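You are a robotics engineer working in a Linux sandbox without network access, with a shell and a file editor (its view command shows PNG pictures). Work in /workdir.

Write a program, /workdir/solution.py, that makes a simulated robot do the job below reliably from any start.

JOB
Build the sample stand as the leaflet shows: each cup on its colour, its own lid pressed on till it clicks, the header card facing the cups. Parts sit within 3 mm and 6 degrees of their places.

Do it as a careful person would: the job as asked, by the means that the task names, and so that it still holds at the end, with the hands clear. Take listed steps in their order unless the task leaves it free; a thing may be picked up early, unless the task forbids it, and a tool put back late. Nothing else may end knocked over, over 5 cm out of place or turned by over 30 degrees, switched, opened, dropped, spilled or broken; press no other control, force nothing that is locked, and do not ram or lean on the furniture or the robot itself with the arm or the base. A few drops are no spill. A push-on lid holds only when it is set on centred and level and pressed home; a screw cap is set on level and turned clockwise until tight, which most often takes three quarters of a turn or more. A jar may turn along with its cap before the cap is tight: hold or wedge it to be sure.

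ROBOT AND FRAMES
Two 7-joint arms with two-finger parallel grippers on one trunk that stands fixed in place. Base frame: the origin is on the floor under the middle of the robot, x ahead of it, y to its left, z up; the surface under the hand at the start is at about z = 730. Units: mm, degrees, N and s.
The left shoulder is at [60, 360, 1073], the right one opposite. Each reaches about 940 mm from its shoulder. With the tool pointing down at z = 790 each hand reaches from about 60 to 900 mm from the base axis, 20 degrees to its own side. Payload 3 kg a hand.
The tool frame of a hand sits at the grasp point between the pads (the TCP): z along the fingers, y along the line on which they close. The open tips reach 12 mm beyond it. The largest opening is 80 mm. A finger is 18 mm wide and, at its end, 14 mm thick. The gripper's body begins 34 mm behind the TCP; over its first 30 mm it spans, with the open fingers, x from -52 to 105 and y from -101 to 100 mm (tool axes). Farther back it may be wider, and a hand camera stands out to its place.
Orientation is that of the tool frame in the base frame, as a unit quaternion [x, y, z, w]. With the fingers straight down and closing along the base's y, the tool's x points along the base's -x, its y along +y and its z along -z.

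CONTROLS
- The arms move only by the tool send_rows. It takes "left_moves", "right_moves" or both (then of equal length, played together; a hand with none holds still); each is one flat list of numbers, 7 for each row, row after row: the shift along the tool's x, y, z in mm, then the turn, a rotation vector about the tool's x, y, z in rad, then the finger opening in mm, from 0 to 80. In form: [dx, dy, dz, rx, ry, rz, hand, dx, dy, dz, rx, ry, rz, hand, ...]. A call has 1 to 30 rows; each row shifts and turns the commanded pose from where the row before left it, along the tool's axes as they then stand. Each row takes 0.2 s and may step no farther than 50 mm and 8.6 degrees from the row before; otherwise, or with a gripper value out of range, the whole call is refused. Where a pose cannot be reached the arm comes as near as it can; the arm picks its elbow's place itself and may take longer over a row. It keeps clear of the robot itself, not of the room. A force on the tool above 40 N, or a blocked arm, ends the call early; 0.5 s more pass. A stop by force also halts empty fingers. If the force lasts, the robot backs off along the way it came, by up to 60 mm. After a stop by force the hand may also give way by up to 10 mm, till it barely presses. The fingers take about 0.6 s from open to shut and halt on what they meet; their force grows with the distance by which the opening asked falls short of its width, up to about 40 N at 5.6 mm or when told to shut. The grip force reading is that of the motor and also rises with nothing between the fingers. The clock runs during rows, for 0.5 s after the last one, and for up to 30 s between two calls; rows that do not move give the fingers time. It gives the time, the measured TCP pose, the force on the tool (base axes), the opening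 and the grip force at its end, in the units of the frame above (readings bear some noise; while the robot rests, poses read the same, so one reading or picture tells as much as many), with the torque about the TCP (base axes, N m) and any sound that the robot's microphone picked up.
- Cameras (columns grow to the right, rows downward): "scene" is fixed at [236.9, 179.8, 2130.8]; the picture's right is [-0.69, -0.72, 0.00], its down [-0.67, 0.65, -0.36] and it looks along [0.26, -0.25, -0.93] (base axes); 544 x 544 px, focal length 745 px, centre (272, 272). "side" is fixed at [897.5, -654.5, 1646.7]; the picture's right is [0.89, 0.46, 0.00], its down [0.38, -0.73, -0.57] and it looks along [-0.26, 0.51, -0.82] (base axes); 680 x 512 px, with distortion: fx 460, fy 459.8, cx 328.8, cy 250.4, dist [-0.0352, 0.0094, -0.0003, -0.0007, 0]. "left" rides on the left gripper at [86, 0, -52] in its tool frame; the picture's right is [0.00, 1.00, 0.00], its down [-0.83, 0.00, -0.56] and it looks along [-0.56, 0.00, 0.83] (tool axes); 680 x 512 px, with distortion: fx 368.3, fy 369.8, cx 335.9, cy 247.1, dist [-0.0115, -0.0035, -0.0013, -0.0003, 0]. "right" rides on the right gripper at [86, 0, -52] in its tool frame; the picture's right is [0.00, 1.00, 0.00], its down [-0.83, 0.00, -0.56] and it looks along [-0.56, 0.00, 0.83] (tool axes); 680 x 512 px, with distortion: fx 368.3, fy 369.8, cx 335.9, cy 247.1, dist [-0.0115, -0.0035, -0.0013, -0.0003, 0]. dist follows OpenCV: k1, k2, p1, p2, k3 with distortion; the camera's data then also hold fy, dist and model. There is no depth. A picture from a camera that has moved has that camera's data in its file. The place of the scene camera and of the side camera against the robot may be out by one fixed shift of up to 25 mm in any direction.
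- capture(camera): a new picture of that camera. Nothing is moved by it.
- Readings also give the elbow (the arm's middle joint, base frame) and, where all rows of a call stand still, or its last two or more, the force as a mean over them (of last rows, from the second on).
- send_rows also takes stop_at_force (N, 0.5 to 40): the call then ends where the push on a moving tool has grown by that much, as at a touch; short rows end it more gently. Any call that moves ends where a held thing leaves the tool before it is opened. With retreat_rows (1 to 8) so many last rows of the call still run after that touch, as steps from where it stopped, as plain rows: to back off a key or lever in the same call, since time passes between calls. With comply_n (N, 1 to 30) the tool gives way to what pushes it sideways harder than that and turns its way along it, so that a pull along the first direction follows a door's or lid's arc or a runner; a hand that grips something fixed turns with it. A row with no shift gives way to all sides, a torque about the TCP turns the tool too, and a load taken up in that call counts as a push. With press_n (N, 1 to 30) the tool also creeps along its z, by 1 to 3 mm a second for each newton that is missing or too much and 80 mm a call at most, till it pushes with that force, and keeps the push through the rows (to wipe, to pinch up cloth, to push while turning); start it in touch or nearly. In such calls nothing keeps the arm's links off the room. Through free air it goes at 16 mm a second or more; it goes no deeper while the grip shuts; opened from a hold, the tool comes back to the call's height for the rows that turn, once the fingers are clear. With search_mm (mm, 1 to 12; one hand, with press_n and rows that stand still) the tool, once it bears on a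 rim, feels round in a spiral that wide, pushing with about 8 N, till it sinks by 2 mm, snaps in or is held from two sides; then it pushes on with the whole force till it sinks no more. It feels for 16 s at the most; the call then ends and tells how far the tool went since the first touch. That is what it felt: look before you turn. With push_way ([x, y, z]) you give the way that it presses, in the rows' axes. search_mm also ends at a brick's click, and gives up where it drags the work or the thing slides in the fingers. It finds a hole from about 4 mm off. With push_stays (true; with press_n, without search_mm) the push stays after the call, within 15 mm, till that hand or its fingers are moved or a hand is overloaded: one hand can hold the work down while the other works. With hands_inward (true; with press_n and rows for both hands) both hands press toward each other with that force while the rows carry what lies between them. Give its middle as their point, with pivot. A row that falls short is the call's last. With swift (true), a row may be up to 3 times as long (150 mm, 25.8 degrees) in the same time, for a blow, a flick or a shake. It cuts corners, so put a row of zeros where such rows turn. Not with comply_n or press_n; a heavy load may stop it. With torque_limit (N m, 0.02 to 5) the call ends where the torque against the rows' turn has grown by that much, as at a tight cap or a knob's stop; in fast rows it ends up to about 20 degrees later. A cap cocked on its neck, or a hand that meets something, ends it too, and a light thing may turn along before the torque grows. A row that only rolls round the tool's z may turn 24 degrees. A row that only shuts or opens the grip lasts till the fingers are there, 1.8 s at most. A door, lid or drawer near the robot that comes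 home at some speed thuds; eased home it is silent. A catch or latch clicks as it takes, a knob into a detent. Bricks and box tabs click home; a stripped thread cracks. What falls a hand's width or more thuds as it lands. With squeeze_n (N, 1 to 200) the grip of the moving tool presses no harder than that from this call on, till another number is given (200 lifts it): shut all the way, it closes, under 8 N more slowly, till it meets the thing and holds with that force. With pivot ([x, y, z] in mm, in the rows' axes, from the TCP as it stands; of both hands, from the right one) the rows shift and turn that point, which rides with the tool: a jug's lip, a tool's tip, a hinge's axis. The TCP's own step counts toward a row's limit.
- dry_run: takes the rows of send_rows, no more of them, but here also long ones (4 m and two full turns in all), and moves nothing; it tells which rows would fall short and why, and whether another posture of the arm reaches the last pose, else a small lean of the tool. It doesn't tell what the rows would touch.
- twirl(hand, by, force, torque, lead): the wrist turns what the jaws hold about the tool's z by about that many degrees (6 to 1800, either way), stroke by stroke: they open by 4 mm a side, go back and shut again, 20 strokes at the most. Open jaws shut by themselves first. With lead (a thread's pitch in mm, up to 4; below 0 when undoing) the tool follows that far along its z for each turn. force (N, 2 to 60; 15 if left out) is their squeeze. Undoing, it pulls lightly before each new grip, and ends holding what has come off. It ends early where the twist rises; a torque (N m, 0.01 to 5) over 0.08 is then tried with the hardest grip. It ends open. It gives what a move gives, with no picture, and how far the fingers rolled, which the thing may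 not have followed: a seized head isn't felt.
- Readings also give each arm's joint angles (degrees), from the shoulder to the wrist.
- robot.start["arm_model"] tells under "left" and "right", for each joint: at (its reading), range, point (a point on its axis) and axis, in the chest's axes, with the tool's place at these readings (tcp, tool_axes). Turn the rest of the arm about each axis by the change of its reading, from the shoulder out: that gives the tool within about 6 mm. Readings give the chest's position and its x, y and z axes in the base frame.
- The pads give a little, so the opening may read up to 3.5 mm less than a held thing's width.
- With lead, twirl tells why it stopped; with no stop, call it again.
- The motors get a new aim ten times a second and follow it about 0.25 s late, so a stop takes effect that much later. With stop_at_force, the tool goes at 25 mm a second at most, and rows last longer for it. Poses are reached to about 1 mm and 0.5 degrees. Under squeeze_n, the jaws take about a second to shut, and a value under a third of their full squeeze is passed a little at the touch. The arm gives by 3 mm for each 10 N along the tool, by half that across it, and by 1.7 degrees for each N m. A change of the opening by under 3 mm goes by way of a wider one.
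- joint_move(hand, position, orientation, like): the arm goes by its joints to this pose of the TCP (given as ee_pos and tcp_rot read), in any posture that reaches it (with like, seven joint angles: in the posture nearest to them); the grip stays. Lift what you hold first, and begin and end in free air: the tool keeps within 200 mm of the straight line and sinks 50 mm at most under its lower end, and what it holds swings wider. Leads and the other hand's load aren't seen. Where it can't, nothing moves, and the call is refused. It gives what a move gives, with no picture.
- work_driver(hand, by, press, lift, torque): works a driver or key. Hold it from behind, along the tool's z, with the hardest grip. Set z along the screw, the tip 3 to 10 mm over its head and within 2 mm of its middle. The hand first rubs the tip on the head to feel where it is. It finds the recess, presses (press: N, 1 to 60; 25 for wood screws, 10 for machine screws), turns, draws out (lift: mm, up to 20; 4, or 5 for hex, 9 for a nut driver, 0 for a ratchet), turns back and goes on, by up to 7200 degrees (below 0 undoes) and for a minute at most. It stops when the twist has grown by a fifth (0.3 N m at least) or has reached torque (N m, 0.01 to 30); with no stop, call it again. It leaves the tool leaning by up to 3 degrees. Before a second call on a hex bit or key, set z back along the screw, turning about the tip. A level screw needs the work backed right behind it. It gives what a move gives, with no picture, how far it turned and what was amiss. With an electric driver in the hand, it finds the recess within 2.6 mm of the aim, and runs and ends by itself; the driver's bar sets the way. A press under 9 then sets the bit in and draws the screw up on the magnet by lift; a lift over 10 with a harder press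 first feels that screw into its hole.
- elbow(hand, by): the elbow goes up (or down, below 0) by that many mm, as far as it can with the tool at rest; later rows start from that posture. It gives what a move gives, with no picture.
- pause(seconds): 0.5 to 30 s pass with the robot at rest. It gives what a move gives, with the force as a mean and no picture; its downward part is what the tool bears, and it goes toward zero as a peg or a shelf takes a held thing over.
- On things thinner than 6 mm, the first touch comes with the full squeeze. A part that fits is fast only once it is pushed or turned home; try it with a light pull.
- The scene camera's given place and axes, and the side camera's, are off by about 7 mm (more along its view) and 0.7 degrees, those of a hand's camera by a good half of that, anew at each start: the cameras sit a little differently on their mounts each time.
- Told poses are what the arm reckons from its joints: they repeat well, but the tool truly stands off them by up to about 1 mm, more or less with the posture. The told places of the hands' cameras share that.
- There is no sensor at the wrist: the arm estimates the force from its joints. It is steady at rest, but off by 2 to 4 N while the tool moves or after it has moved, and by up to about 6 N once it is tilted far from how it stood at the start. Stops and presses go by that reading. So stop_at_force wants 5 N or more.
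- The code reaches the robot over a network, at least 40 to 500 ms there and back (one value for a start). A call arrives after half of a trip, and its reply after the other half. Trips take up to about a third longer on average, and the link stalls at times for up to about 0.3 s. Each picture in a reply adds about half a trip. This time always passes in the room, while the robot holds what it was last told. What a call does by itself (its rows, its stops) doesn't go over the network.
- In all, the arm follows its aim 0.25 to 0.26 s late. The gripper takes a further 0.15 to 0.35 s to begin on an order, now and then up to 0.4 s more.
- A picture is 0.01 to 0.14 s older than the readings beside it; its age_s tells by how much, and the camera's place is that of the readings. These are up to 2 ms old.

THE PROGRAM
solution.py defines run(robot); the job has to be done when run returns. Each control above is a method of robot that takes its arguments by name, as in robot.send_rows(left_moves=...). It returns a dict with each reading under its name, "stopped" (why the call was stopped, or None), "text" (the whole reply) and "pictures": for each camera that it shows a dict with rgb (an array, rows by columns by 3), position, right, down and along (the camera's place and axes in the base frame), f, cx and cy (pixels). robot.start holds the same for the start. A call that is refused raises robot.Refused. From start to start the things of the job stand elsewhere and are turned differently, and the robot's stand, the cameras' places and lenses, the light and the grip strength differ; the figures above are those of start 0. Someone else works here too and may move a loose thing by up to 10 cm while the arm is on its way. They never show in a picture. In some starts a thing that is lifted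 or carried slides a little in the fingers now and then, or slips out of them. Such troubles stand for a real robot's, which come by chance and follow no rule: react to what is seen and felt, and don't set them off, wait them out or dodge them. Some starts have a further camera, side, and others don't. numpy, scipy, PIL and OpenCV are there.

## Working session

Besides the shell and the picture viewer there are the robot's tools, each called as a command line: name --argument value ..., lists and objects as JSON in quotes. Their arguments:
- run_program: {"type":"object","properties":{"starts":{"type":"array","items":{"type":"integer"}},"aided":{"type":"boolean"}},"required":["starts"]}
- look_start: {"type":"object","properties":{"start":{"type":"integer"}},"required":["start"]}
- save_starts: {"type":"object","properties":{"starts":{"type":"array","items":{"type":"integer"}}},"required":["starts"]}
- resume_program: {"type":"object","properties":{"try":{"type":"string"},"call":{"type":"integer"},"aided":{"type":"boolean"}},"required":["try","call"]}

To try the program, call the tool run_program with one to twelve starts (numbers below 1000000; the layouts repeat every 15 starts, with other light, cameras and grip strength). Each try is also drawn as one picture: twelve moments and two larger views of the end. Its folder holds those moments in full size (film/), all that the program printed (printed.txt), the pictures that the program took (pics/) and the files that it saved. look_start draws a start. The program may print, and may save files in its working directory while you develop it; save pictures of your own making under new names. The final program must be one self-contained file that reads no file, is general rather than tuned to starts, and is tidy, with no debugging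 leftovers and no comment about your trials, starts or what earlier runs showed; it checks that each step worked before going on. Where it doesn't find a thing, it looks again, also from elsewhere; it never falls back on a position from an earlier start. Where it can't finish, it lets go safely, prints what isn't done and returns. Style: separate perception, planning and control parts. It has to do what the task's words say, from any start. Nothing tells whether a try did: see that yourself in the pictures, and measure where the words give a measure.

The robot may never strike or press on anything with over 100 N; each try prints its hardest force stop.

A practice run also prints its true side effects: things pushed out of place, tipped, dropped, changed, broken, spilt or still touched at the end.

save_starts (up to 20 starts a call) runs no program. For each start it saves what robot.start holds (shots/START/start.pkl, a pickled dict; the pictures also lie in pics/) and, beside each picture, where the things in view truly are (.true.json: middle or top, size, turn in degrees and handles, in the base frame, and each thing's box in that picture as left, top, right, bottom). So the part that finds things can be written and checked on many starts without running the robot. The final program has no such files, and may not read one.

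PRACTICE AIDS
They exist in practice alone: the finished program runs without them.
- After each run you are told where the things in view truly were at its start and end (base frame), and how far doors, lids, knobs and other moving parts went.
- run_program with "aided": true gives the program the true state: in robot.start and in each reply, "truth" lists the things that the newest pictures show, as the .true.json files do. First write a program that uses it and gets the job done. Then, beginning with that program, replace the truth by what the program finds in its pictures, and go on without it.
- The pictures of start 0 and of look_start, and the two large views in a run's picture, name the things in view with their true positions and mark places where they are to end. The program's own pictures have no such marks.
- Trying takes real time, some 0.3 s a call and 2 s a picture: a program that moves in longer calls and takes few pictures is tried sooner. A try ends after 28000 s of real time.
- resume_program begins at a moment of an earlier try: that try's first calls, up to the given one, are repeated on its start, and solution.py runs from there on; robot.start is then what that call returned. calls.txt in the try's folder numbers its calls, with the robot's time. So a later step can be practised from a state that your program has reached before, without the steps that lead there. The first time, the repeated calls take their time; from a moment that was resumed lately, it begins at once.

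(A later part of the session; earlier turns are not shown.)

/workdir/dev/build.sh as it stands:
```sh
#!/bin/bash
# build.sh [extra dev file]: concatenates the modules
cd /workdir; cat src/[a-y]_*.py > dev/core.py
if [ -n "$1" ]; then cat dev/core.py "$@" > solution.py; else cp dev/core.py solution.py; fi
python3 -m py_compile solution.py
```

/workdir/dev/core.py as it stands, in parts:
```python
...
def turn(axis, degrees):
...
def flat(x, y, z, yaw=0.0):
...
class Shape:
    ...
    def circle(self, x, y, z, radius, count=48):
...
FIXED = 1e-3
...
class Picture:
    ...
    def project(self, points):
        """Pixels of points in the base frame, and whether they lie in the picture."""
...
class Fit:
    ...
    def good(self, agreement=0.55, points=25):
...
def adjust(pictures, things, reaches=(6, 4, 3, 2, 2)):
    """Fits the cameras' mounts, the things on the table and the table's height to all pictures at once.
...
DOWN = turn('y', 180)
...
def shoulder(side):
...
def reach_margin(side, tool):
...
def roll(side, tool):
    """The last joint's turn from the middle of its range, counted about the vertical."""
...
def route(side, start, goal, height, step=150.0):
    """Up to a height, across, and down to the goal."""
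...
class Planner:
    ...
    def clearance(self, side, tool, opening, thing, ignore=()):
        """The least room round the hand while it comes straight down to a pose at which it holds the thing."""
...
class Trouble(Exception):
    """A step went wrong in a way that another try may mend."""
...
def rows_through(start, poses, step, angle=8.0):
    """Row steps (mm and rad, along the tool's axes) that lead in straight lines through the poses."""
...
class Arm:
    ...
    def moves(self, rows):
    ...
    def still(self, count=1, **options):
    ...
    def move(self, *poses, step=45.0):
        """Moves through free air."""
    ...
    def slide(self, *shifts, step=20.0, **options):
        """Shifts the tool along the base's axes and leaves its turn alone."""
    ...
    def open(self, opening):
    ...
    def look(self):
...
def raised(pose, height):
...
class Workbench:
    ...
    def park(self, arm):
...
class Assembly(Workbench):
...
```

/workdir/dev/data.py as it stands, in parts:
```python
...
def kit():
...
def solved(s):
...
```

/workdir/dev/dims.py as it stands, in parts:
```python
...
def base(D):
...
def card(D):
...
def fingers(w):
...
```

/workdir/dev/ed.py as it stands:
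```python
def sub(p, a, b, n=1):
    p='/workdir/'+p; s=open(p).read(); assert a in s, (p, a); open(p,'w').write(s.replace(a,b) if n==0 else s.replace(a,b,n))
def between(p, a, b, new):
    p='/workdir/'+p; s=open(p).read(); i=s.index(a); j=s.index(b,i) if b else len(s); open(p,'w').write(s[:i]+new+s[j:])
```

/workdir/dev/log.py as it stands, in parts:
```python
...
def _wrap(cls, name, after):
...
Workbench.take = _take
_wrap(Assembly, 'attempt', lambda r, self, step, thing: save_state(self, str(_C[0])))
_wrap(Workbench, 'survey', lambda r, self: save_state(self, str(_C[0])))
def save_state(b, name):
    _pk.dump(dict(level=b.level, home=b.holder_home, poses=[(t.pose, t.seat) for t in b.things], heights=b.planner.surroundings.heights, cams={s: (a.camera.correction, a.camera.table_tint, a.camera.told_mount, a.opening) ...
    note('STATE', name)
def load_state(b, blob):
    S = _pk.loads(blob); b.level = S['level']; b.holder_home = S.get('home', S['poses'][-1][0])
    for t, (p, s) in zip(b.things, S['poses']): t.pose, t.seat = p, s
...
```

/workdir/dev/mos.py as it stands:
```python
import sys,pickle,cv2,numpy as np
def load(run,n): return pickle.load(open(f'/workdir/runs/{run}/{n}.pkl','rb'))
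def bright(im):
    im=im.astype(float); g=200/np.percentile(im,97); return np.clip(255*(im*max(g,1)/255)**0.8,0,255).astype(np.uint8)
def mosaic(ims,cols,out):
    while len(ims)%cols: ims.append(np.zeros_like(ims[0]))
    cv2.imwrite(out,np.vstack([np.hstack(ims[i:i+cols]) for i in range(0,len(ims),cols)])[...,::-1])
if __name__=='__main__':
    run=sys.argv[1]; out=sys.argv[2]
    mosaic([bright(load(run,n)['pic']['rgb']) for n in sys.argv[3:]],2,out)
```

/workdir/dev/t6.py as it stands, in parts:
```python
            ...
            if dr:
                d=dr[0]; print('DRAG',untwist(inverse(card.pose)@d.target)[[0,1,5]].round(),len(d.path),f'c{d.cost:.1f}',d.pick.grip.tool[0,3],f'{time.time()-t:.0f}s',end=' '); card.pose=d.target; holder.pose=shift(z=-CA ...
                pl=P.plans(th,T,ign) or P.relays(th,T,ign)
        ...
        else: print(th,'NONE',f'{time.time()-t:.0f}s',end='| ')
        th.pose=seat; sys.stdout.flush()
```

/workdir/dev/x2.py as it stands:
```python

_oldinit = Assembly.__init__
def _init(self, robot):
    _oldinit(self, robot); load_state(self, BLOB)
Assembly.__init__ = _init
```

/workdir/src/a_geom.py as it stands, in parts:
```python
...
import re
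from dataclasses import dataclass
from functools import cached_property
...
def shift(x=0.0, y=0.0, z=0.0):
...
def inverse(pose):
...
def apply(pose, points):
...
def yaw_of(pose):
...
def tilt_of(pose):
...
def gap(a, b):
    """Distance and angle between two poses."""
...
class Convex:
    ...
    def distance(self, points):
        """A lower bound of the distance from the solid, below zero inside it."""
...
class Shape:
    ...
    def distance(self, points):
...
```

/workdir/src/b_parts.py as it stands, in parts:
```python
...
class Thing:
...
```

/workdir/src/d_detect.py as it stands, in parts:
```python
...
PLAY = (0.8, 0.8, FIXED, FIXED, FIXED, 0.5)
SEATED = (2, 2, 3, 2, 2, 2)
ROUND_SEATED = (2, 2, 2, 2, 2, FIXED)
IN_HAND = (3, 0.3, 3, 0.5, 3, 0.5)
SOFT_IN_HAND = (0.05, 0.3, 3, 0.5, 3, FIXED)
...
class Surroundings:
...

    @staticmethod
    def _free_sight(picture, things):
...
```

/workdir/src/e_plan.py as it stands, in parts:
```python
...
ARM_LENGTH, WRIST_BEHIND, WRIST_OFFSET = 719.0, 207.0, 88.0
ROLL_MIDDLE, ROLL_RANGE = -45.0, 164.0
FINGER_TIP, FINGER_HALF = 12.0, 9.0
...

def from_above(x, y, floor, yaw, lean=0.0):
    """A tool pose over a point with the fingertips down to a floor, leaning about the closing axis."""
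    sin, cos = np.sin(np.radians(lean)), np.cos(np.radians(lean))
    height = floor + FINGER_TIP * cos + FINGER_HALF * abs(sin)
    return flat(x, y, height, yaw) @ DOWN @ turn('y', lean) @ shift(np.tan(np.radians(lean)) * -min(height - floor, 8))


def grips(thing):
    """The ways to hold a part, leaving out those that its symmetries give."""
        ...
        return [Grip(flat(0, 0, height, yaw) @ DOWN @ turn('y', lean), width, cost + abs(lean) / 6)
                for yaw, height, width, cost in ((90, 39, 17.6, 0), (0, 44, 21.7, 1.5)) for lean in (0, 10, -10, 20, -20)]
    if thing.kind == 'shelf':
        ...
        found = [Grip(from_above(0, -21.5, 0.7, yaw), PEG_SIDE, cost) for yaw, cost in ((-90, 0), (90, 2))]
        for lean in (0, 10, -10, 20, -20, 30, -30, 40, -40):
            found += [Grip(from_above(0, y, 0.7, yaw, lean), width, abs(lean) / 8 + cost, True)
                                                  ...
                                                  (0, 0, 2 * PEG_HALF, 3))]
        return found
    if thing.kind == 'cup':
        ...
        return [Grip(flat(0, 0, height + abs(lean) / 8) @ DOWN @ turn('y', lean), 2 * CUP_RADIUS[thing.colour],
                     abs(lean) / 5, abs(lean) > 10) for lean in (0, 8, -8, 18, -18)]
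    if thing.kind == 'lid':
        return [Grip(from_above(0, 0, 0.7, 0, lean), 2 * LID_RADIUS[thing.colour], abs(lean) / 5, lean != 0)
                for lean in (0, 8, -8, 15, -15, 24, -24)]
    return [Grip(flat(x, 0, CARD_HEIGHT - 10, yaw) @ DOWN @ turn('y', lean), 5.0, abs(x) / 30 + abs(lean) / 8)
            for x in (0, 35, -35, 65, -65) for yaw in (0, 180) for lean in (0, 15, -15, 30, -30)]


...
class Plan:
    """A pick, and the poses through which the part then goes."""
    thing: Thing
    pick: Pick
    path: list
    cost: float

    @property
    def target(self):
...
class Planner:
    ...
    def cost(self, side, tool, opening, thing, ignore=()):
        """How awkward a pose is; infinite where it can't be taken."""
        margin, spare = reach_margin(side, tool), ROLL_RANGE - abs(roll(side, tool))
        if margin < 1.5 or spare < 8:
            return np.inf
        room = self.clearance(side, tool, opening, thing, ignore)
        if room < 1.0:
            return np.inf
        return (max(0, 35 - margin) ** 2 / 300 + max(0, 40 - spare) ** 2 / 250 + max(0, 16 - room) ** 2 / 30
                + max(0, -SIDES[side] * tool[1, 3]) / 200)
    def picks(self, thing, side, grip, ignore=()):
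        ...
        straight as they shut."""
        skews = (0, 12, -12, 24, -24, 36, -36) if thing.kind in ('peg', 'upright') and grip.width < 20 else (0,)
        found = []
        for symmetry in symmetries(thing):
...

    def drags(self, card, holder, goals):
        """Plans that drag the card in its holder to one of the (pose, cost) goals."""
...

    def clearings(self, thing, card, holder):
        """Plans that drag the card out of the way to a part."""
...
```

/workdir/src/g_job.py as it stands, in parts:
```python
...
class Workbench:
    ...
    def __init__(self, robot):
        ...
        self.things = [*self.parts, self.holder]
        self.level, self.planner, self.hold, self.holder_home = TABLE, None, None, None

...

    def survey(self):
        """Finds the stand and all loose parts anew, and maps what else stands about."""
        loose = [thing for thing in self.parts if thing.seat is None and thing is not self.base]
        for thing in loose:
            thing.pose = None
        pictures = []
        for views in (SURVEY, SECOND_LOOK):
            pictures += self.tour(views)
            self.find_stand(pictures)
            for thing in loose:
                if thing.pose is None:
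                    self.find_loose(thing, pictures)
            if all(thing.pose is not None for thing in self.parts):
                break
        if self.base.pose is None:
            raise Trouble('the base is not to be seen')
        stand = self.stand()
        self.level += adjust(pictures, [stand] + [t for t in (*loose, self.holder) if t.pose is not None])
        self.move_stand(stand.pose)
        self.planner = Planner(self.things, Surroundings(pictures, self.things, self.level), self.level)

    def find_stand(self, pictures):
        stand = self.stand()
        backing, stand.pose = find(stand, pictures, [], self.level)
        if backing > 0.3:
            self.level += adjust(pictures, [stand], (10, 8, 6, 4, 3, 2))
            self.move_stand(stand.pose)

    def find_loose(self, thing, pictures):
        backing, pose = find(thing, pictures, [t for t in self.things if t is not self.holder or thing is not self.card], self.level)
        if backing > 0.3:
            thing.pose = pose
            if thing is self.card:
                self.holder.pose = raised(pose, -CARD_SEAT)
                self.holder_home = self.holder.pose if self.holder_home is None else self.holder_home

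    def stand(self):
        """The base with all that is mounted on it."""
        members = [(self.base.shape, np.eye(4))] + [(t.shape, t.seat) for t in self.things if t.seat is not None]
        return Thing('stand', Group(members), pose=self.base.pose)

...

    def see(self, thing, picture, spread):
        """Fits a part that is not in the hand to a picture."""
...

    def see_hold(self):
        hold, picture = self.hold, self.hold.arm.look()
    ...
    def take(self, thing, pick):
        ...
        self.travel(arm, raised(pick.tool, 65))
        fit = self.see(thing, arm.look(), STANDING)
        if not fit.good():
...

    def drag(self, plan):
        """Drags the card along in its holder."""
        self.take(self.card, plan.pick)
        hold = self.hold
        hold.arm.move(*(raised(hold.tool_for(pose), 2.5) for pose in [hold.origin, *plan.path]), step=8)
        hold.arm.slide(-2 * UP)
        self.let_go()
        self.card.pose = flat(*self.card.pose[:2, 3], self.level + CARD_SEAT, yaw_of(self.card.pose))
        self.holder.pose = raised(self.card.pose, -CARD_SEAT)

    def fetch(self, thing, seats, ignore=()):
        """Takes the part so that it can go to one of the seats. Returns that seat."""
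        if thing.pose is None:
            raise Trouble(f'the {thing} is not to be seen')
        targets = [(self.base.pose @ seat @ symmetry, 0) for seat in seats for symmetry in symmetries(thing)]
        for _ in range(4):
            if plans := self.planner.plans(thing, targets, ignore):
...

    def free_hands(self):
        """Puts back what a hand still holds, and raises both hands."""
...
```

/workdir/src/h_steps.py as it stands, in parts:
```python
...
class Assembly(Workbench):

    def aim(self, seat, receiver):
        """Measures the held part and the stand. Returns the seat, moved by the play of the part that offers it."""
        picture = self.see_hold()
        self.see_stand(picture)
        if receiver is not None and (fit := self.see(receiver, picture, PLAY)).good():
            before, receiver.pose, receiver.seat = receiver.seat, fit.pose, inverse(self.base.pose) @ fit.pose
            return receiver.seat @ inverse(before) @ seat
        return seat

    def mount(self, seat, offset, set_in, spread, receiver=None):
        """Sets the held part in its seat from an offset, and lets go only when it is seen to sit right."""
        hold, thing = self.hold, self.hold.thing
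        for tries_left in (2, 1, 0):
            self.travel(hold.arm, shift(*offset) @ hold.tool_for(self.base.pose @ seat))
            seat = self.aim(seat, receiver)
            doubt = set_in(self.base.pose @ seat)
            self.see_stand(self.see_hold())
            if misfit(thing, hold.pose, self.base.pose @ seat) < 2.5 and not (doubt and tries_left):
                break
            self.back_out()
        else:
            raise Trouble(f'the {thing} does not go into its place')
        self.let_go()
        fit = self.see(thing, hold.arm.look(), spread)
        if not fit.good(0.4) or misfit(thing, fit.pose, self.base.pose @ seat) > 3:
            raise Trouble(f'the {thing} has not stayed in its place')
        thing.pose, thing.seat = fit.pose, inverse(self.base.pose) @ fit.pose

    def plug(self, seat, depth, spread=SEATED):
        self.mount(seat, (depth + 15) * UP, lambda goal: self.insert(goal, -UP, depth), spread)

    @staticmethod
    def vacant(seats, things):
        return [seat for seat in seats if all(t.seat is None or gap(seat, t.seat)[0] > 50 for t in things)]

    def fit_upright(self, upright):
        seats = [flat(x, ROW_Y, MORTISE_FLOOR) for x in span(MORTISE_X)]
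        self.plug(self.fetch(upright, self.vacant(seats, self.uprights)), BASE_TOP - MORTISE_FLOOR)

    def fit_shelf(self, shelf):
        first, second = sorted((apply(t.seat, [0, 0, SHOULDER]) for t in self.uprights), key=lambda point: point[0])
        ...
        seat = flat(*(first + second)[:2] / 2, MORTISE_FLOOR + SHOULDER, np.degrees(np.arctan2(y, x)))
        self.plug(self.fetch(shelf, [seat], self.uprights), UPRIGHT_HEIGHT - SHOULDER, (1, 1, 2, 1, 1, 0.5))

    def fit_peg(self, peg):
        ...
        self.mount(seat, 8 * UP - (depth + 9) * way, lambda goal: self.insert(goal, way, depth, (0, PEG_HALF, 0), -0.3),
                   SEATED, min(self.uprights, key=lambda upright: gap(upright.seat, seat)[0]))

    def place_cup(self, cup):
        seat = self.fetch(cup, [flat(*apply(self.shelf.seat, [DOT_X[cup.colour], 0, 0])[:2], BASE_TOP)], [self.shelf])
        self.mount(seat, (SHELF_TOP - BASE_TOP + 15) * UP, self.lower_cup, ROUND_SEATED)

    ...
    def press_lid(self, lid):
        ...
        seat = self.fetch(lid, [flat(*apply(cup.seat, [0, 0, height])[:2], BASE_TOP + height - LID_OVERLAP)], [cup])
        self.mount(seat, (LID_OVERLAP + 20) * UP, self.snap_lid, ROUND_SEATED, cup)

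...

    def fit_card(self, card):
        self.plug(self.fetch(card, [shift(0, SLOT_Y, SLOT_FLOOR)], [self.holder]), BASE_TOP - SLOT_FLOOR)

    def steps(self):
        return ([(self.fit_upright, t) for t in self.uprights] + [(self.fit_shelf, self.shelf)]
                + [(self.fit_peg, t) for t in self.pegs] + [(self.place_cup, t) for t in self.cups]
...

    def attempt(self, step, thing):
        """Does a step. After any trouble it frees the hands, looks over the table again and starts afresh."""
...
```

```bash
cd /workdir; cat > dev/x5.py <<'EOF'

def run(robot):
    b = Assembly(robot); arm = b.arms['right']; b.park(arm)
    sh = shoulder('right'); shown = 0
    def pose(d, yaw, lean): return flat(sh[0] + d * np.cos(.15), sh[1] + d * np.sin(.15), 746, np.degrees(.15) + yaw) @ DOWN @ turn('y', lean)
    for lean in (-24, -32, -40):
        for yaw in (150, 165, 180, 190, 200, 205, 210, 215, 220, 230, 240):
            if pose(800, yaw, lean)[0, 2] < 0: lean = -lean
            lo, hi = 800, 896
            for _ in range(6):
                d = (lo + hi) / 2; t = pose(d, yaw, lean)
                rows = rows_through(arm.pose, [*route('right', arm.pose, raised(t, 65), 945), t], 400, 70)
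                txt = robot.dry_run(**arm.moves(rows))['text']
                if 'every row is in reach' in txt: lo = d
                else:
                    hi = d; last = txt
            t = pose(lo, yaw, lean)
            print(lean, yaw, 'roll', round(roll('right', t)), 'reach', lo, 'model margin', round(reach_margin('right', t), 1), flush=True)
            if shown < 3 and yaw > 200: shown += 1; print('   ', last[:400])
EOF
dev/build.sh dev/x5.py
```

```text
(no output)
```

run_program --starts '[7]'

```text
start 7: the program ran to its end; ended at 31 s after 199 calls; force stops 0; side effects: none; picture: runs/022_start7/film.png
truly, at the start (base frame, mm): sample stand base middle [493.0, 10.0, 741.0], turned 94.0 degrees; holed shelf middle [712.0, 65.0, 734.0], turned -90.0 degrees; wooden upright middle [785.0, 123.0, 758.0], turned -97.0 degrees; dark cross peg middle [912.0, -151.0, 734.0], turned 39.0 degrees; wooden upright middle [681.0, 302.0, 758.0], turned 116.0 degrees; dark cross peg middle [659.0, -83.0, 734.0], turned -2.0 degrees; header card middle [833.0, -168.0, 793.0], turned -80.0 degrees; yellow sample cup middle [789.0, 297.0, 751.0], turned -36.0 degrees; green sample cup middle [474.0, 335.0, 753.0], turned 88.0 degrees; red sample cup middle [777.0, 394.0, 755.0], turned 33.0 degrees; blue sample cup middle [394.0, 431.0, 758.0], turned -97.0 degrees; black sample cup middle [628.0, 380.0, 762.0], turned 109.0 degrees; yellow cup lid middle [432.0, -366.0, 737.0], turned -44.0 degrees; green cup lid middle [372.0, -133.0, 737.0], turned 19.0 degrees; red cup lid middle [720.0, -194.0, 737.0], turned -85.0 degrees; blue cup lid middle [607.0, 139.0, 737.0], turned -66.0 degrees
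truly, at the end (base frame, mm): sample stand base middle [493.0, 10.0, 741.0], turned 94.0 degrees; holed shelf middle [712.0, 65.0, 734.0], turned -90.0 degrees; wooden upright middle [785.0, 123.0, 758.0], turned -97.0 degrees; dark cross peg middle [912.0, -151.0, 734.0], turned 39.0 degrees; wooden upright middle [681.0, 302.0, 758.0], turned 116.0 degrees; dark cross peg middle [659.0, -83.0, 734.0], turned -2.0 degrees; header card middle [833.0, -168.0, 793.0], turned -80.0 degrees; yellow sample cup middle [789.0, 297.0, 751.0], turned -36.0 degrees; green sample cup middle [474.0, 335.0, 753.0], turned 88.0 degrees; red sample cup middle [777.0, 394.0, 755.0], turned 33.0 degrees; blue sample cup middle [394.0, 431.0, 758.0], turned -97.0 degrees; black sample cup middle [628.0, 380.0, 762.0], turned 109.0 degrees; yellow cup lid middle [432.0, -366.0, 737.0], turned -44.0 degrees; green cup lid middle [372.0, -133.0, 737.0], turned 19.0 degrees; red cup lid middle [720.0, -194.0, 737.0], turned -85.0 degrees; blue cup lid middle [607.0, 139.0, 737.0], turned -66.0 degrees
24 150 roll 97 reach 857.0 model margin -3.0
24 165 roll 115 reach 863.0 model margin -2.7
24 180 roll 135 reach 864.5 model margin -2.1
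24 190 roll 148 reach 863.0 model margin -1.6
24 200 roll 161 reach 860.0 model margin -1.4
24 205 roll 167 reach 858.5 model margin -2.0
    right hand would fall short: row 8 (row 8: joint 7 at its end (1 is at the shoulder); short by 11.0 mm and 0.0 degrees; no clear posture reaches the last pose from here)
24 210 roll 173 reach 854.0 model margin -0.1
    right hand would fall short: row 8 (row 8: joint 7 at its end (1 is at the shoulder); short by 3.0 mm and 0.0 degrees; no clear posture reaches the last pose from here)
24 215 roll 179 reach 848.0 model margin 2.8
    right hand would fall short: row 8 (row 8: joint 2, 7 at its end (1 is at the shoulder); short by 6.0 mm and 0.0 degrees; no clear posture reaches the last pose from here)
24 220 roll -175 reach 848.0 model margin -0.7
24 230 roll -164 reach 840.5 model margin -1.7
24 240 roll -154 reach 831.5 model margin -3.0
32 150 roll 92 reach 869.0 model margin -2.6
32 165 roll 112 reach 875.0 model margin -1.6
32 180 roll 135 reach 878.0 model margin -2.4
32 190 roll 150 reach 876.5 model margin -1.9
32 200 roll 165 reach 873.5 model margin -1.9
32 205 roll 172 reach 870.5 model margin -1.2
32 210 roll 178 reach 866.0 model margin 0.3
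32 215 roll -176 reach 852.5 model margin 9.8
32 220 roll -170 reach 860.0 model margin -1.5
32 230 roll -159 reach 849.5 model margin -1.6
32 240 roll -149 reach 837.5 model margin -2.6
40 150 roll 85 reach 878.0 model margin -2.8
40 165 roll 108 reach 884.0 model margin -2.2
40 180 roll 135 reach 885.5 model margin -2.0
40 190 roll 154 reach 885.5 model margin -2.7
40 200 roll 170 reach 882.5 model margin -2.2
40 205 roll 178 reach 878.0 model margin -0.0
40 210 roll -175 reach 866.0 model margin 8.6
40 215 roll -169 reach 873.5 model margin -2.1
40 220 roll -163 reach 869.0 model margin -2.3
40 230 roll -153 reach 857.0 model margin -2.3
40 240 roll -144 reach 842.0 model margin -2.7
```

```bash
cd /workdir/dev; python3 - <<'EOF'
from ed import *
P='src/e_plan.py'
sub(P, "ROLL_MIDDLE, ROLL_RANGE = -45.0, 164.0", "ROLL_MIDDLE, ROLL_RANGE = -45.0, 166.0")
between(P, "    height = floor + FINGER_TIP * cos", "def grips(", '''    return flat(x, y, floor + FINGER_TIP * cos + FINGER_HALF * abs(sin), yaw) @ DOWN @ turn('y', lean)


''')
between(P, "        for lean in (0, 10, -10, 20, -20, 30, -30, 40, -40):", "        return found", '''        for lean in both_ways(10, 20, 28, 34, 39, 44):
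            found += [Grip(from_above(0, y, 0.7, 90, lean), PEG_SIDE, abs(lean) / 8 + abs(y) / 15, True) for y in both_ways(12, 21)]
            found.append(Grip(from_above(0, 0, 0.7, 0, lean), 2 * PEG_HALF, abs(lean) / 8 + 3, True))
''')
sub(P, "def from_above(", '''def both_ways(*values):
    return [0] + [sign * value for value in values for sign in (1, -1)]


def from_above(''')
sub(P, "for lean in (0, 10, -10, 20, -20)]", "for lean in both_ways(10, 20)]")
sub(P, "for lean in (0, 8, -8, 18, -18)]", "for lean in both_ways(8, 18)]")
sub(P, "for lean in (0, 8, -8, 15, -15, 24, -24)]", "for lean in both_ways(8, 15, 24)]")
sub(P, "for x in (0, 35, -35, 65, -65) for yaw in (0, 180) for lean in (0, 15, -15, 30, -30)]", "for x in both_ways(35, 65) for yaw in (0, 180) for lean in both_ways(15, 30)]")
between(P, "        margin, spare = reach_margin", "        room = self.clearance", '''        margin, rolls = reach_margin(side, tool), [roll(side, shift(z=z) @ tool) for z in (0, 200)]
        spare = ROLL_RANGE - np.abs(rolls).max()
        if margin < 0 or np.ptp(rolls) > 90 or spare < (-8 if tilt_of(tool) < 155 else 10):
            return np.inf
''')
sub(P, "max(0, 40 - spare) ** 2 / 250", "max(0, 42 - spare) ** 2 / 250")
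sub(P, '''"""How awkward a pose is; infinite where it can't be taken."""''', '''"""How awkward a pose is; infinite where it can't be taken. With the tool leaning far, the elbow's
        swing widens the wrist's range."""''')
sub(P, "        skews = (0, 12, -12, 24, -24, 36, -36) if thing.kind in ('peg', 'upright') and grip.width < 20 else (0,)\n",
 "        skews = [0]\n        if thing.kind in ('peg', 'upright') and (grip.width < 20 or grip.rough):\n            skews = both_ways(9, 18, 27, 36) if grip.width < 20 else both_ways(5, 10)\n")
sub(P, '''    path: list
    cost: float
''', '''    path: list
    cost: float
    obstacles: list = ()
''')
sub(P, '"""A pick, and the poses through which the part then goes."""', '"""A pick, the poses through which the part then goes, and the parts that have to make way first."""')
between(P, "    def drags(", "    def clearings(", '''    def asides(self, thing, path):
        """Plans that set a part down away from the card's path."""
        spots = [spot for spot in self.free_spots(thing) if min(gap(spot, pose)[0] for pose in path) > 130]
        return self.plans(thing, [(spot @ symmetry, 0) for spot in spots[:3] for symmetry in symmetries(thing)], rough=True)

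    def drags(self, card, holder, goals):
        """Plans that drag the card in its holder to one of the (pose, cost) goals."""
        lids = [t for t in self.things if t.kind == 'lid' and t.pose is not None and t.seat is None]
        least = min(8, self.room(apply(card.pose, SLEDGE_POINTS), [card, holder, *lids]) - 1)
        courses = []
        for goal, cost in goals:
            path = sledge_path(card.pose, goal)
            swept = np.vstack([apply(pose, SLEDGE_POINTS) for pose in path])
            if self.room(swept, [card, holder, *lids]) > least:
                obstacles = [lid for lid in lids if lid.shape.distance(apply(inverse(lid.pose), swept)).min() < 10]
                courses.append((cost + len(path) / 6 + 3 * len(obstacles), path, obstacles))
        picks = [pick for grip in grips(card) if grip.cost < 2.5 for side in SIDES
                 for pick in self.picks(card, side, grip) if pick.second is None]
        found = []
        for cost, path, obstacles in sorted(courses, key=lambda course: course[0]):
            for pick in picks:
                worst = max(self.cost(pick.side, pose @ pick.grip.tool, pick.opening, card) for pose in path[::-3])
                if np.isfinite(worst):
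                    found.append(Plan(card, pick, path, cost + pick.cost + worst, obstacles))
            if len(found) > 8:
                break
        return sorted(found, key=lambda plan: plan.cost)

''')
sub('src/d_detect.py', "SEATED = (2, 2, 3, 2, 2, 2)\nROUND_SEATED = (2, 2, 2, 2, 2, FIXED)\n", "SEATED = (1.5, 1.5, 0.5, 0.6, 0.6, 1)\n")

G='src/g_job.py'
between(G, "    def survey(self):", "    def stand(self):", '''    def survey(self):
        """Finds the stand and all loose parts anew, and maps what else stands about."""
        for thing in self.loose():
            thing.pose = None
        pictures = []
        for views in (SURVEY, SECOND_LOOK):
            pictures += self.tour(views)
            self.find_stand(pictures)
            for thing in self.loose():
                if thing.pose is None:
                    self.find_on_table(thing, pictures)
            if all(thing.pose is not None for thing in self.parts):
                break
        if self.base.pose is None:
            raise Trouble('the base is not to be seen')
        for thing in self.parts:
            if thing.seat is not None and not self.see(thing, pictures, SEATED).good(0.45):
                self.find_on_table(thing, pictures)
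        stand = self.stand()
        self.level += adjust(pictures, [stand] + [t for t in (*self.loose(), self.holder) if t.pose is not None])
        self.move_stand(stand.pose)
        self.planner = Planner(self.things, Surroundings(pictures, self.things, self.level), self.level)

    def loose(self):
        return [thing for thing in self.parts if thing.seat is None and thing is not self.base]

    def find_stand(self, pictures):
        stand = self.stand()
        backing, stand.pose = find(stand, pictures, [], self.level)
        if backing > 0.3:
            self.level += adjust(pictures, [stand], (10, 8, 6, 4, 3, 2))
            self.move_stand(stand.pose)

    def find_on_table(self, thing, pictures):
        last, thing.pose = thing.pose, None
        backing, pose = find(thing, pictures, self.parts if thing is self.card else self.things, self.level)
        if backing > (0.3 if thing.seat is None else 1.0):
            thing.pose, thing.seat = pose, None
            if thing is self.card:
                self.stand_card(pose)
        else:
            thing.pose = last

    def stand_card(self, pose):
        """Notes where the card stands in its holder, and the holder's first place."""
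        self.card.pose, self.holder.pose = pose, raised(pose, -CARD_SEAT)
        if self.card_home is None:
            self.card_home = pose

''')
sub(G, "self.hold, self.holder_home = TABLE", "self.hold, self.card_home = TABLE")
between(G, "    def see(self", "    def see_hold(self)", '''    def see(self, thing, pictures, spread):
        """Fits a part that is not in the hand to pictures."""
        others = [] if thing.kind == 'stand' else known(self.things, thing)
        if self.hold is not None:
            others.append((self.hold.shape, pictures[0].hand @ self.hold.held))
        return confirm(thing, thing.pose, pictures, others, spread)

    def see_stand(self, picture):
        fit = self.see(self.stand(), [picture], STAND_AT_REST)
        if not fit.good(0.4):
            raise Trouble('the stand is not where it was')
        self.move_stand(fit.pose)

''')
sub(G, "self.see(thing, arm.look(), STANDING)", "self.see(thing, [arm.look()], STANDING)")
between(G, "    def drag(self", "    def fetch(", '''    def drag(self, plan):
        """Drags the card along in its holder."""
        for obstacle in plan.obstacles:
            plans = self.planner.asides(obstacle, [self.card.pose, *plan.path])
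            if not plans:
                raise Trouble(f'the {obstacle} is in the way of the card')
            self.relay(plans[0])
        self.take(self.card, plan.pick)
        self.see_hold()
        hold = self.hold
        hold.arm.move(*(raised(hold.tool_for(pose), 2.5) for pose in [hold.origin, *plan.path]), step=8)
        hold.arm.slide(-2 * UP)
        self.let_go()
        self.stand_card(flat(*self.card.pose[:2, 3], self.level + CARD_SEAT, yaw_of(self.card.pose)))

''')
between(G, "    def free_hands(", None, '''    def still_held(self):
        """Whether the part is still between the fingers. The light grip for a cup may stall on nothing."""
        hold = self.hold
        hold.arm.still(4)
        if hold.filled and hold.thing.kind == 'cup':
            return fit_in_hand(hold.shape, hold.held, hold.arm.look(), (), SOFT_IN_HAND).good(0.35)
        return hold.filled

    def free_hands(self):
        """Puts back what a hand still holds, and takes both hands away."""
        if self.hold is not None and self.still_held():
            self.back_out()
            self.set_down(self.hold.origin)
        self.hold = None
        for arm in self.arms.values():
            if arm.opening == 0:
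                arm.open(arm.width + 10)
            self.park(arm)
''')

H='src/h_steps.py'
between(H, "    def aim(", "    @staticmethod", '''    def aim(self, seat, receiver):
        """Measures the held part and the stand. Returns the seat, moved by the play of the part that offers it."""
        picture = self.see_hold()
        self.see_stand(picture)
        if receiver is None:
            return seat
        fit, before = self.see(receiver, [picture], PLAY), receiver.seat
        if not fit.good(0.3, 0):
            raise Trouble(f'the {receiver} is not where it was')
        if fit.good():
            receiver.pose, receiver.seat = fit.pose, inverse(self.base.pose) @ fit.pose
        return receiver.seat @ inverse(before) @ seat

    def mount(self, seat, offset, set_in, receiver=None):
        """Sets the held part in its seat from an offset, and lets go only when it is seen to sit right."""
        hold = self.hold
        for tries_left in (2, 1, 0):
            self.travel(hold.arm, shift(*offset) @ hold.tool_for(self.base.pose @ seat))
            seat = self.aim(seat, receiver)
            doubt = set_in(self.base.pose @ seat)
            self.see_stand(self.see_hold())
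            if misfit(hold.thing, hold.pose, self.base.pose @ seat) < 2.5 and not (doubt and tries_left):
                self.let_go()
                return self.check_seated(hold.thing, seat, hold.arm)
            self.back_out()
        raise Trouble(f'the {hold.thing} does not go into its place')

    def check_seated(self, thing, seat, arm):
        """Looks whether a part has stayed in its seat; in doubt, also from another side."""
        pictures = []
        for _ in range(2):
            if pictures:
                arm.move(raised(arm.pose, 40), raised(arm.pose @ turn('z', np.copysign(60, roll(arm.side, arm.pose))), 40))
            pictures.append(arm.look())
            fit = self.see(thing, pictures, SEATED)
            if fit.good(0.45) and misfit(thing, fit.pose, self.base.pose @ seat) < 3:
                thing.pose, thing.seat = fit.pose, inverse(self.base.pose) @ fit.pose
                return
        raise Trouble(f'the {thing} has not stayed in its place')

    def plug(self, seat, depth):
        self.mount(seat, (depth + 15) * UP, lambda goal: self.insert(goal, -UP, depth))

''')
sub(H, ", (1, 1, 2, 1, 1, 0.5))", ")")
sub(H, "                   SEATED, min(", "                   min(")
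sub(H, "self.lower_cup, ROUND_SEATED)", "self.lower_cup)")
sub(H, "self.snap_lid, ROUND_SEATED, cup)", "self.snap_lid, cup)")
sub(H, "    def fit_card(self, card):\n", '''    def fit_card(self, card):
        if card.pose is not None and self.dragged and (plans := self.planner.drags(card, self.holder, [(self.card_home, 0)])):
            self.drag(plans[0])
            self.dragged = False
''')
sub(G, "        self.stand_card(flat(*self.card.pose[:2, 3]", "        self.dragged = True\n        self.stand_card(flat(*self.card.pose[:2, 3]")
sub(G, "self.card_home = TABLE, None, None, None", "self.card_home, self.dragged = TABLE, None, None, None, False")
between(H, "    def attempt(", None, '''    def pending(self):
        return [(step, thing) for step, thing in self.steps() if thing.seat is None]

    def build(self):
        """Does the steps in their order. After any trouble it frees the hands and looks over the table again."""
        troubles, in_order = Counter(), False
        while self.pending():
            try:
                if not in_order:
                    self.free_hands()
                    self.survey()
                    in_order = True
                step, thing = self.pending()[0]
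                step(thing)
            except Trouble as trouble:
                print(f'Trouble: {trouble}.')
                thing, in_order = self.pending()[0][1], False
                troubles[thing] += 1
                if troubles[thing] > 4:
                    break


def run(robot):
    job = Assembly(robot)
    for action in (job.build, job.free_hands):
        try:
            action()
        except (Trouble, robot.Refused) as trouble:
            print(f'Stopped: {trouble}.')
    missing = [str(thing) for _, thing in job.pending()]
    print(f'Not in place: {", ".join(missing)}.' if missing else 'The stand is built.')
''')
sub('src/a_geom.py', "from dataclasses", "from collections import Counter\nfrom dataclasses")
L='dev/log.py'
sub(L, "_wrap(Assembly, 'attempt', lambda r, self, step, thing: save_state(self, str(_C[0])))", "_wrap(Assembly, 'check_seated', lambda r, self, *a: save_state(self, str(_C[0])))")
sub(L, "home=b.holder_home", "home=b.card_home, dragged=b.dragged")
sub(L, "b.holder_home = S.get('home', S['poses'][-1][0])", "b.card_home = S['home']; b.dragged = S.get('dragged', False)")
open('/workdir/dev/x2.py','w').write('''
_oldinit = Assembly.__init__
def _init(self, robot):
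    _oldinit(self, robot); load_state(self, BLOB)
    self.free_hands = self.survey = lambda: self.__dict__.pop('free_hands', None) or self.__dict__.pop('survey', None)
Assembly.__init__ = _init
''')
sub('dev/t6.py', "len(d.path),", "len(d.path),[str(o) for o in d.obstacles],")
sub('dev/t6.py', "; card.pose=d.target;", "\n                for o in d.obstacles:\n                    a=P.asides(o,[card.pose,*d.path]); o.pose=a[0].target; print('aside',o.pose[:2,3],end=' ')\n                card.pose=d.target;")
sub('dev/t6.py', "th.pose=seat;", "th.pose=seat; th.seat=seat;")
EOF
cd ..; dev/build.sh; cd dev; (python3 t6.py "[4,6,0,1,2]" > /tmp/a.txt 2>&1 & python3 t6.py "[7,11,3,10,14]" > /tmp/b.txt 2>&1; wait); cat /tmp/a.txt /tmp/b.txt
```

```text
== 4 upr  l c1.7   | upr  l c1.3   | she  r c0.0   | peg NONE 11s| DRAG [  -0. -130.    0.] 11 [] c5.8 0.0 26s peg RELAY r c10.8  lean20 29s| yelcup  l c0.0   | grecup  l c0.0   | redcup  l c0.1   | blucup  l c0.4   | blacup  l c0.8   | yellid  r c0.6   | grelid  r c0.6   | redlid  r c5.6   | blulid  r c1.3   | blalid  r c0.0   | HOME 14 1.8840735886762665 car  r c0.1   | 
== 6 upr  l c1.8   | upr  l c3.8   | she  r c6.0   | peg  r c0.1   | DRAG [-113.  -65.  -60.] 18 [] c11.1 0.0 15s peg RELAY r c20.1  lean28 16s| yelcup  l c0.1   | grecup  l c0.0   | redcup  l c0.1   | blucup  l c0.5   | blacup  l c0.8   | yellid  l c0.3   | grelid  r c5.7   | redlid RELAY r c2.0  lean8 | blulid  r c0.0   | blalid  r c0.0   | HOME 5 3.0 car  r c0.0   | 
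== 0 upr  r c2.0   | upr RELAY l c0.4   | she  r c0.9   | peg  r c0.2   | peg  r c2.6   | yelcup  l c0.0   | grecup  r c0.0   | redcup  l c0.6   | blucup  r c0.6   | blacup  r c0.6   | yellid  r c0.1   | grelid  r c0.0   | redlid  r c0.2   | blulid  r c0.1   | blalid  r c0.0   | car  r c8.8 TIP lean32 | 
== 1 upr  l c0.1   | upr  l c0.6   | she  l c6.0   | peg  r c7.6   | peg RELAY r c11.6  lean20 18s| yelcup  l c0.0   | grecup  l c0.0   | redcup  l c1.8  lean8 | blucup  l c0.0   | blacup  l c0.3   | yellid  l c0.3   | grelid RELAY r c7.1  lean15 | redlid  r c0.4   | blulid  r c0.1   | blalid  r c0.2   | car  r c0.4   | 
== 2 upr  l c0.1   | upr  l c2.4   | she  l c3.5   | peg  r c0.0   | peg  l c3.0   | yelcup  l c0.0   | grecup  l c0.0   | redcup  l c0.0   | blucup  l c0.0   | blacup  l c2.1  lean8 | yellid RELAY r c7.3  lean8 2s| grelid  r c0.7   | redlid  r c0.4   | blulid  r c0.1   | blalid  r c0.0   | car  r c0.4   | 
== 7 upr  l c2.6   | upr  l c0.1   | she  l c6.6   | peg  l c0.8   | DRAG [ -85. -147.  -60.] 20 ['red lid'] c22.9 35.0 12s aside [ 380. -264.] peg RELAY r c25.0  lean39 14s| yelcup  l c0.7   | grecup  l c0.3   | redcup  l c0.0   | blucup  l c0.0   | blacup  l c0.0   | yellid  r c0.1   | grelid  r c0.1   | redlid  r c0.0   | blulid  l c0.1   | blalid  r c0.7   | HOME 4 5.3209373541752365 car  r c3.5   2s| 
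== 11 upr  l c2.3   | upr  l c1.9   | she  l c0.7   | peg RELAY l c5.9   8s| DRAG [ -0. -90.   0.] 8 ['red lid', 'black lid'] c10.2 0.0 30s aside [668. -72.] aside [ 524. -120.] peg RELAY r c6.2  lean10 35s| yelcup  l c0.6   | grecup  l c0.0   | redcup  l c0.1   | blucup  l c0.0   | blacup  l c0.0   | yellid  r c0.2   | grelid  r c0.0   | redlid  r c0.3   | blulid  r c0.5   | blalid  l c0.6   | HOME 14 1.3333333333333333 car  r c1.2   | 
== 3 upr  l c0.7   | upr  l c1.4   | she  r c0.7   | peg  r c0.6   | peg  r c0.1   | yelcup  l c4.4  lean8 | grecup  l c0.3   | redcup  l c0.8   | blucup  l c0.0   | blacup  l c0.0   | yellid  r c0.1   | grelid  r c3.5   | redlid  r c0.0   | blulid  r c0.2   | blalid  r c0.3   | car  r c4.0   | 
== 10 upr  r c1.8   | upr  l c1.8   | she  l c6.6   | peg  l c0.0   | peg  r c4.2   | yelcup  l c0.5   | grecup  l c0.2   | redcup  l c0.0   | blucup  l c1.7  lean8 | blacup  l c0.0   | yellid  r c0.1   | grelid  r c0.2   | redlid  r c0.2   | blulid  r c0.6   | blalid  r c0.8   | car  r c6.1 TIP lean9 3s| 
== 14 upr  l c0.2   | upr  r c0.9   | she  r c6.0   | peg  l c8.7   | peg  r c0.9   | yelcup  l c0.0   | grecup  l c0.0   | redcup  l c0.0   | blucup  l c0.4   | blacup  l c0.7   | yellid  l c0.6   | grelid  r c0.3   | redlid  l c0.1   | blulid  r c1.7   | blalid  r c0.0   | car  r c9.5 TIP lean20 | 
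```

```bash
cd /workdir/dev; cat > t14.py <<'EOF'
from data import *
import time
S,poses,level=pickle.load(open('U4.pkl','rb')); things=kit()+[Thing('holder',holder_shape())]
for t,p in zip(things,poses): t.pose=p
P=Planner(things,S,level); card,holder=things[2],things[-1]; peg=things[15]
for other in (True,False):
    if not other: things[16].pose=None
    t=time.time()
    picks=[p for g in grips(peg) for p in P.picks(peg,'right',g,[card,holder])]
    print(other,len(picks),time.time()-t)
    for p in sorted(picks,key=lambda p:p.cost)[:5]: print('  ',round(p.cost,1),p.tool[:3,3],round(180-tilt_of(p.tool)),round(roll('right',p.tool)),p.opening,P.clearance('right',p.tool,p.opening,peg,[card,holder]),P.clearance('right',p.tool,p.opening+10,peg,[card,holder]))
print(len(P.clearings(peg,card,holder)))
H=S.heights; 
for i in range(78,98): print(200+8*i,' '.join(f'{min(H[i,j],999):3.0f}' for j in range(62,80)))
print('   ',' '.join(f'{(760-8*j):3d}' for j in range(62,80)))
EOF
python3 t14.py
```

```text
True 0 1.3475596904754639
False 0 0.9115164279937744
0
824   0   0   0   0   0   0   0   0   0   0   0   0   0   0   0   0   0   0
832   0   0   0   0   0   0   0   0   0   0   0   0   0   0   0   0   0   0
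840   0   0   0   0   0   0   0   0   0   4   4   4   4   4   4   4   4   4
848   0   0   0   0   0   0   0   0   0  19  19  19  19  19  19  19  19  19
856   0   0   0   0   0   0   0   0   0  33  33  33  33  33  33  33  33  33
864   0   0   0   0   0   0   0   0   0  48  48  48  48  48  48  48  48  48
872   0   0   0   0   0   0   0   0   0  62  62  62  62  62  62  62  62  62
880   0   0   0   0   0   0   0   0   0  76  76  76  76  76  76  76  76  76
888   0   0   0   0   0   0   0   0   0  91  91  91  91  91  91  91  91  91
896   0   0   0   0   0   0   0   0   0 105 105 105 105 105 105 105 105 105
904   0   0   0   0   0   0   0   0   0 120 120 120 120 120 120 120 120 120
912   0   0   0   0   0   0   0   0   0 134 134 134 134 134 134 134 134 134
920   0   0   0   0   0   0   0   0   0 148 148 148 148 148 148 148 148 148
928   0   0   0   0   0   0   0   0   0 163 163 163 163 163 163 163 163 163
936   0   0   0   0   0   0   0   0   0 177 177 177 177 177 177 177 177 177
944   0   0   0   0   0   0   0   0   0 192 192 192 192 192 192 192 192 192
952   0   0   0   0   0   0   0   0   0 206 206 206 206 206 206 206 206 206
960   0   0   0   0   0   0   0   0   0 220 220 220 220 220 220 220 220 220
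968   0   0   0   0   0   0   0   0   0 235 235 235 235 235 235 235 235 235
976   0   0   0   0   0   0   0   0   0 249 249 249 249 249 249 249 249 249
    264 256 248 240 232 224 216 208 200 192 184 176 168 160 152 144 136 128
```

```bash
cd /workdir/dev; cat > t15.py <<'EOF'
from data import *
cams,pics,things,level=solved(4)
ims=[]
for p in [pics[i] for i in (2,4,6,5)]:
    im=cv2.resize(bright(p.rgb),None,fx=2,fy=2,interpolation=cv2.INTER_CUBIC)
    pts=np.r_[[[x,-192,730+1.8*(x-837.6)] for x in np.arange(838,960,3)],[[838,y,730] for y in range(-192,0,4)],[[x,-192,730] for x in np.arange(838,1000,4)]]
    u,ok=p.project(pts)
    for q in u[ok]: cv2.circle(im,tuple((q*2).astype(int)),2,(255,0,0),-1)
    c=(p.project(np.array([880,-200,760.]))[0]*2).astype(int); n=330
    im=cv2.copyMakeBorder(im,n,n,n,n,0); c=np.clip(c,0,np.array(im.shape[1::-1])-2*n); ims.append(im[c[1]:c[1]+2*n,c[0]:c[0]+2*n].copy())
mosaic(ims,2,'/tmp/v.png')
EOF
python3 t15.py
```

```text
(no output)
```

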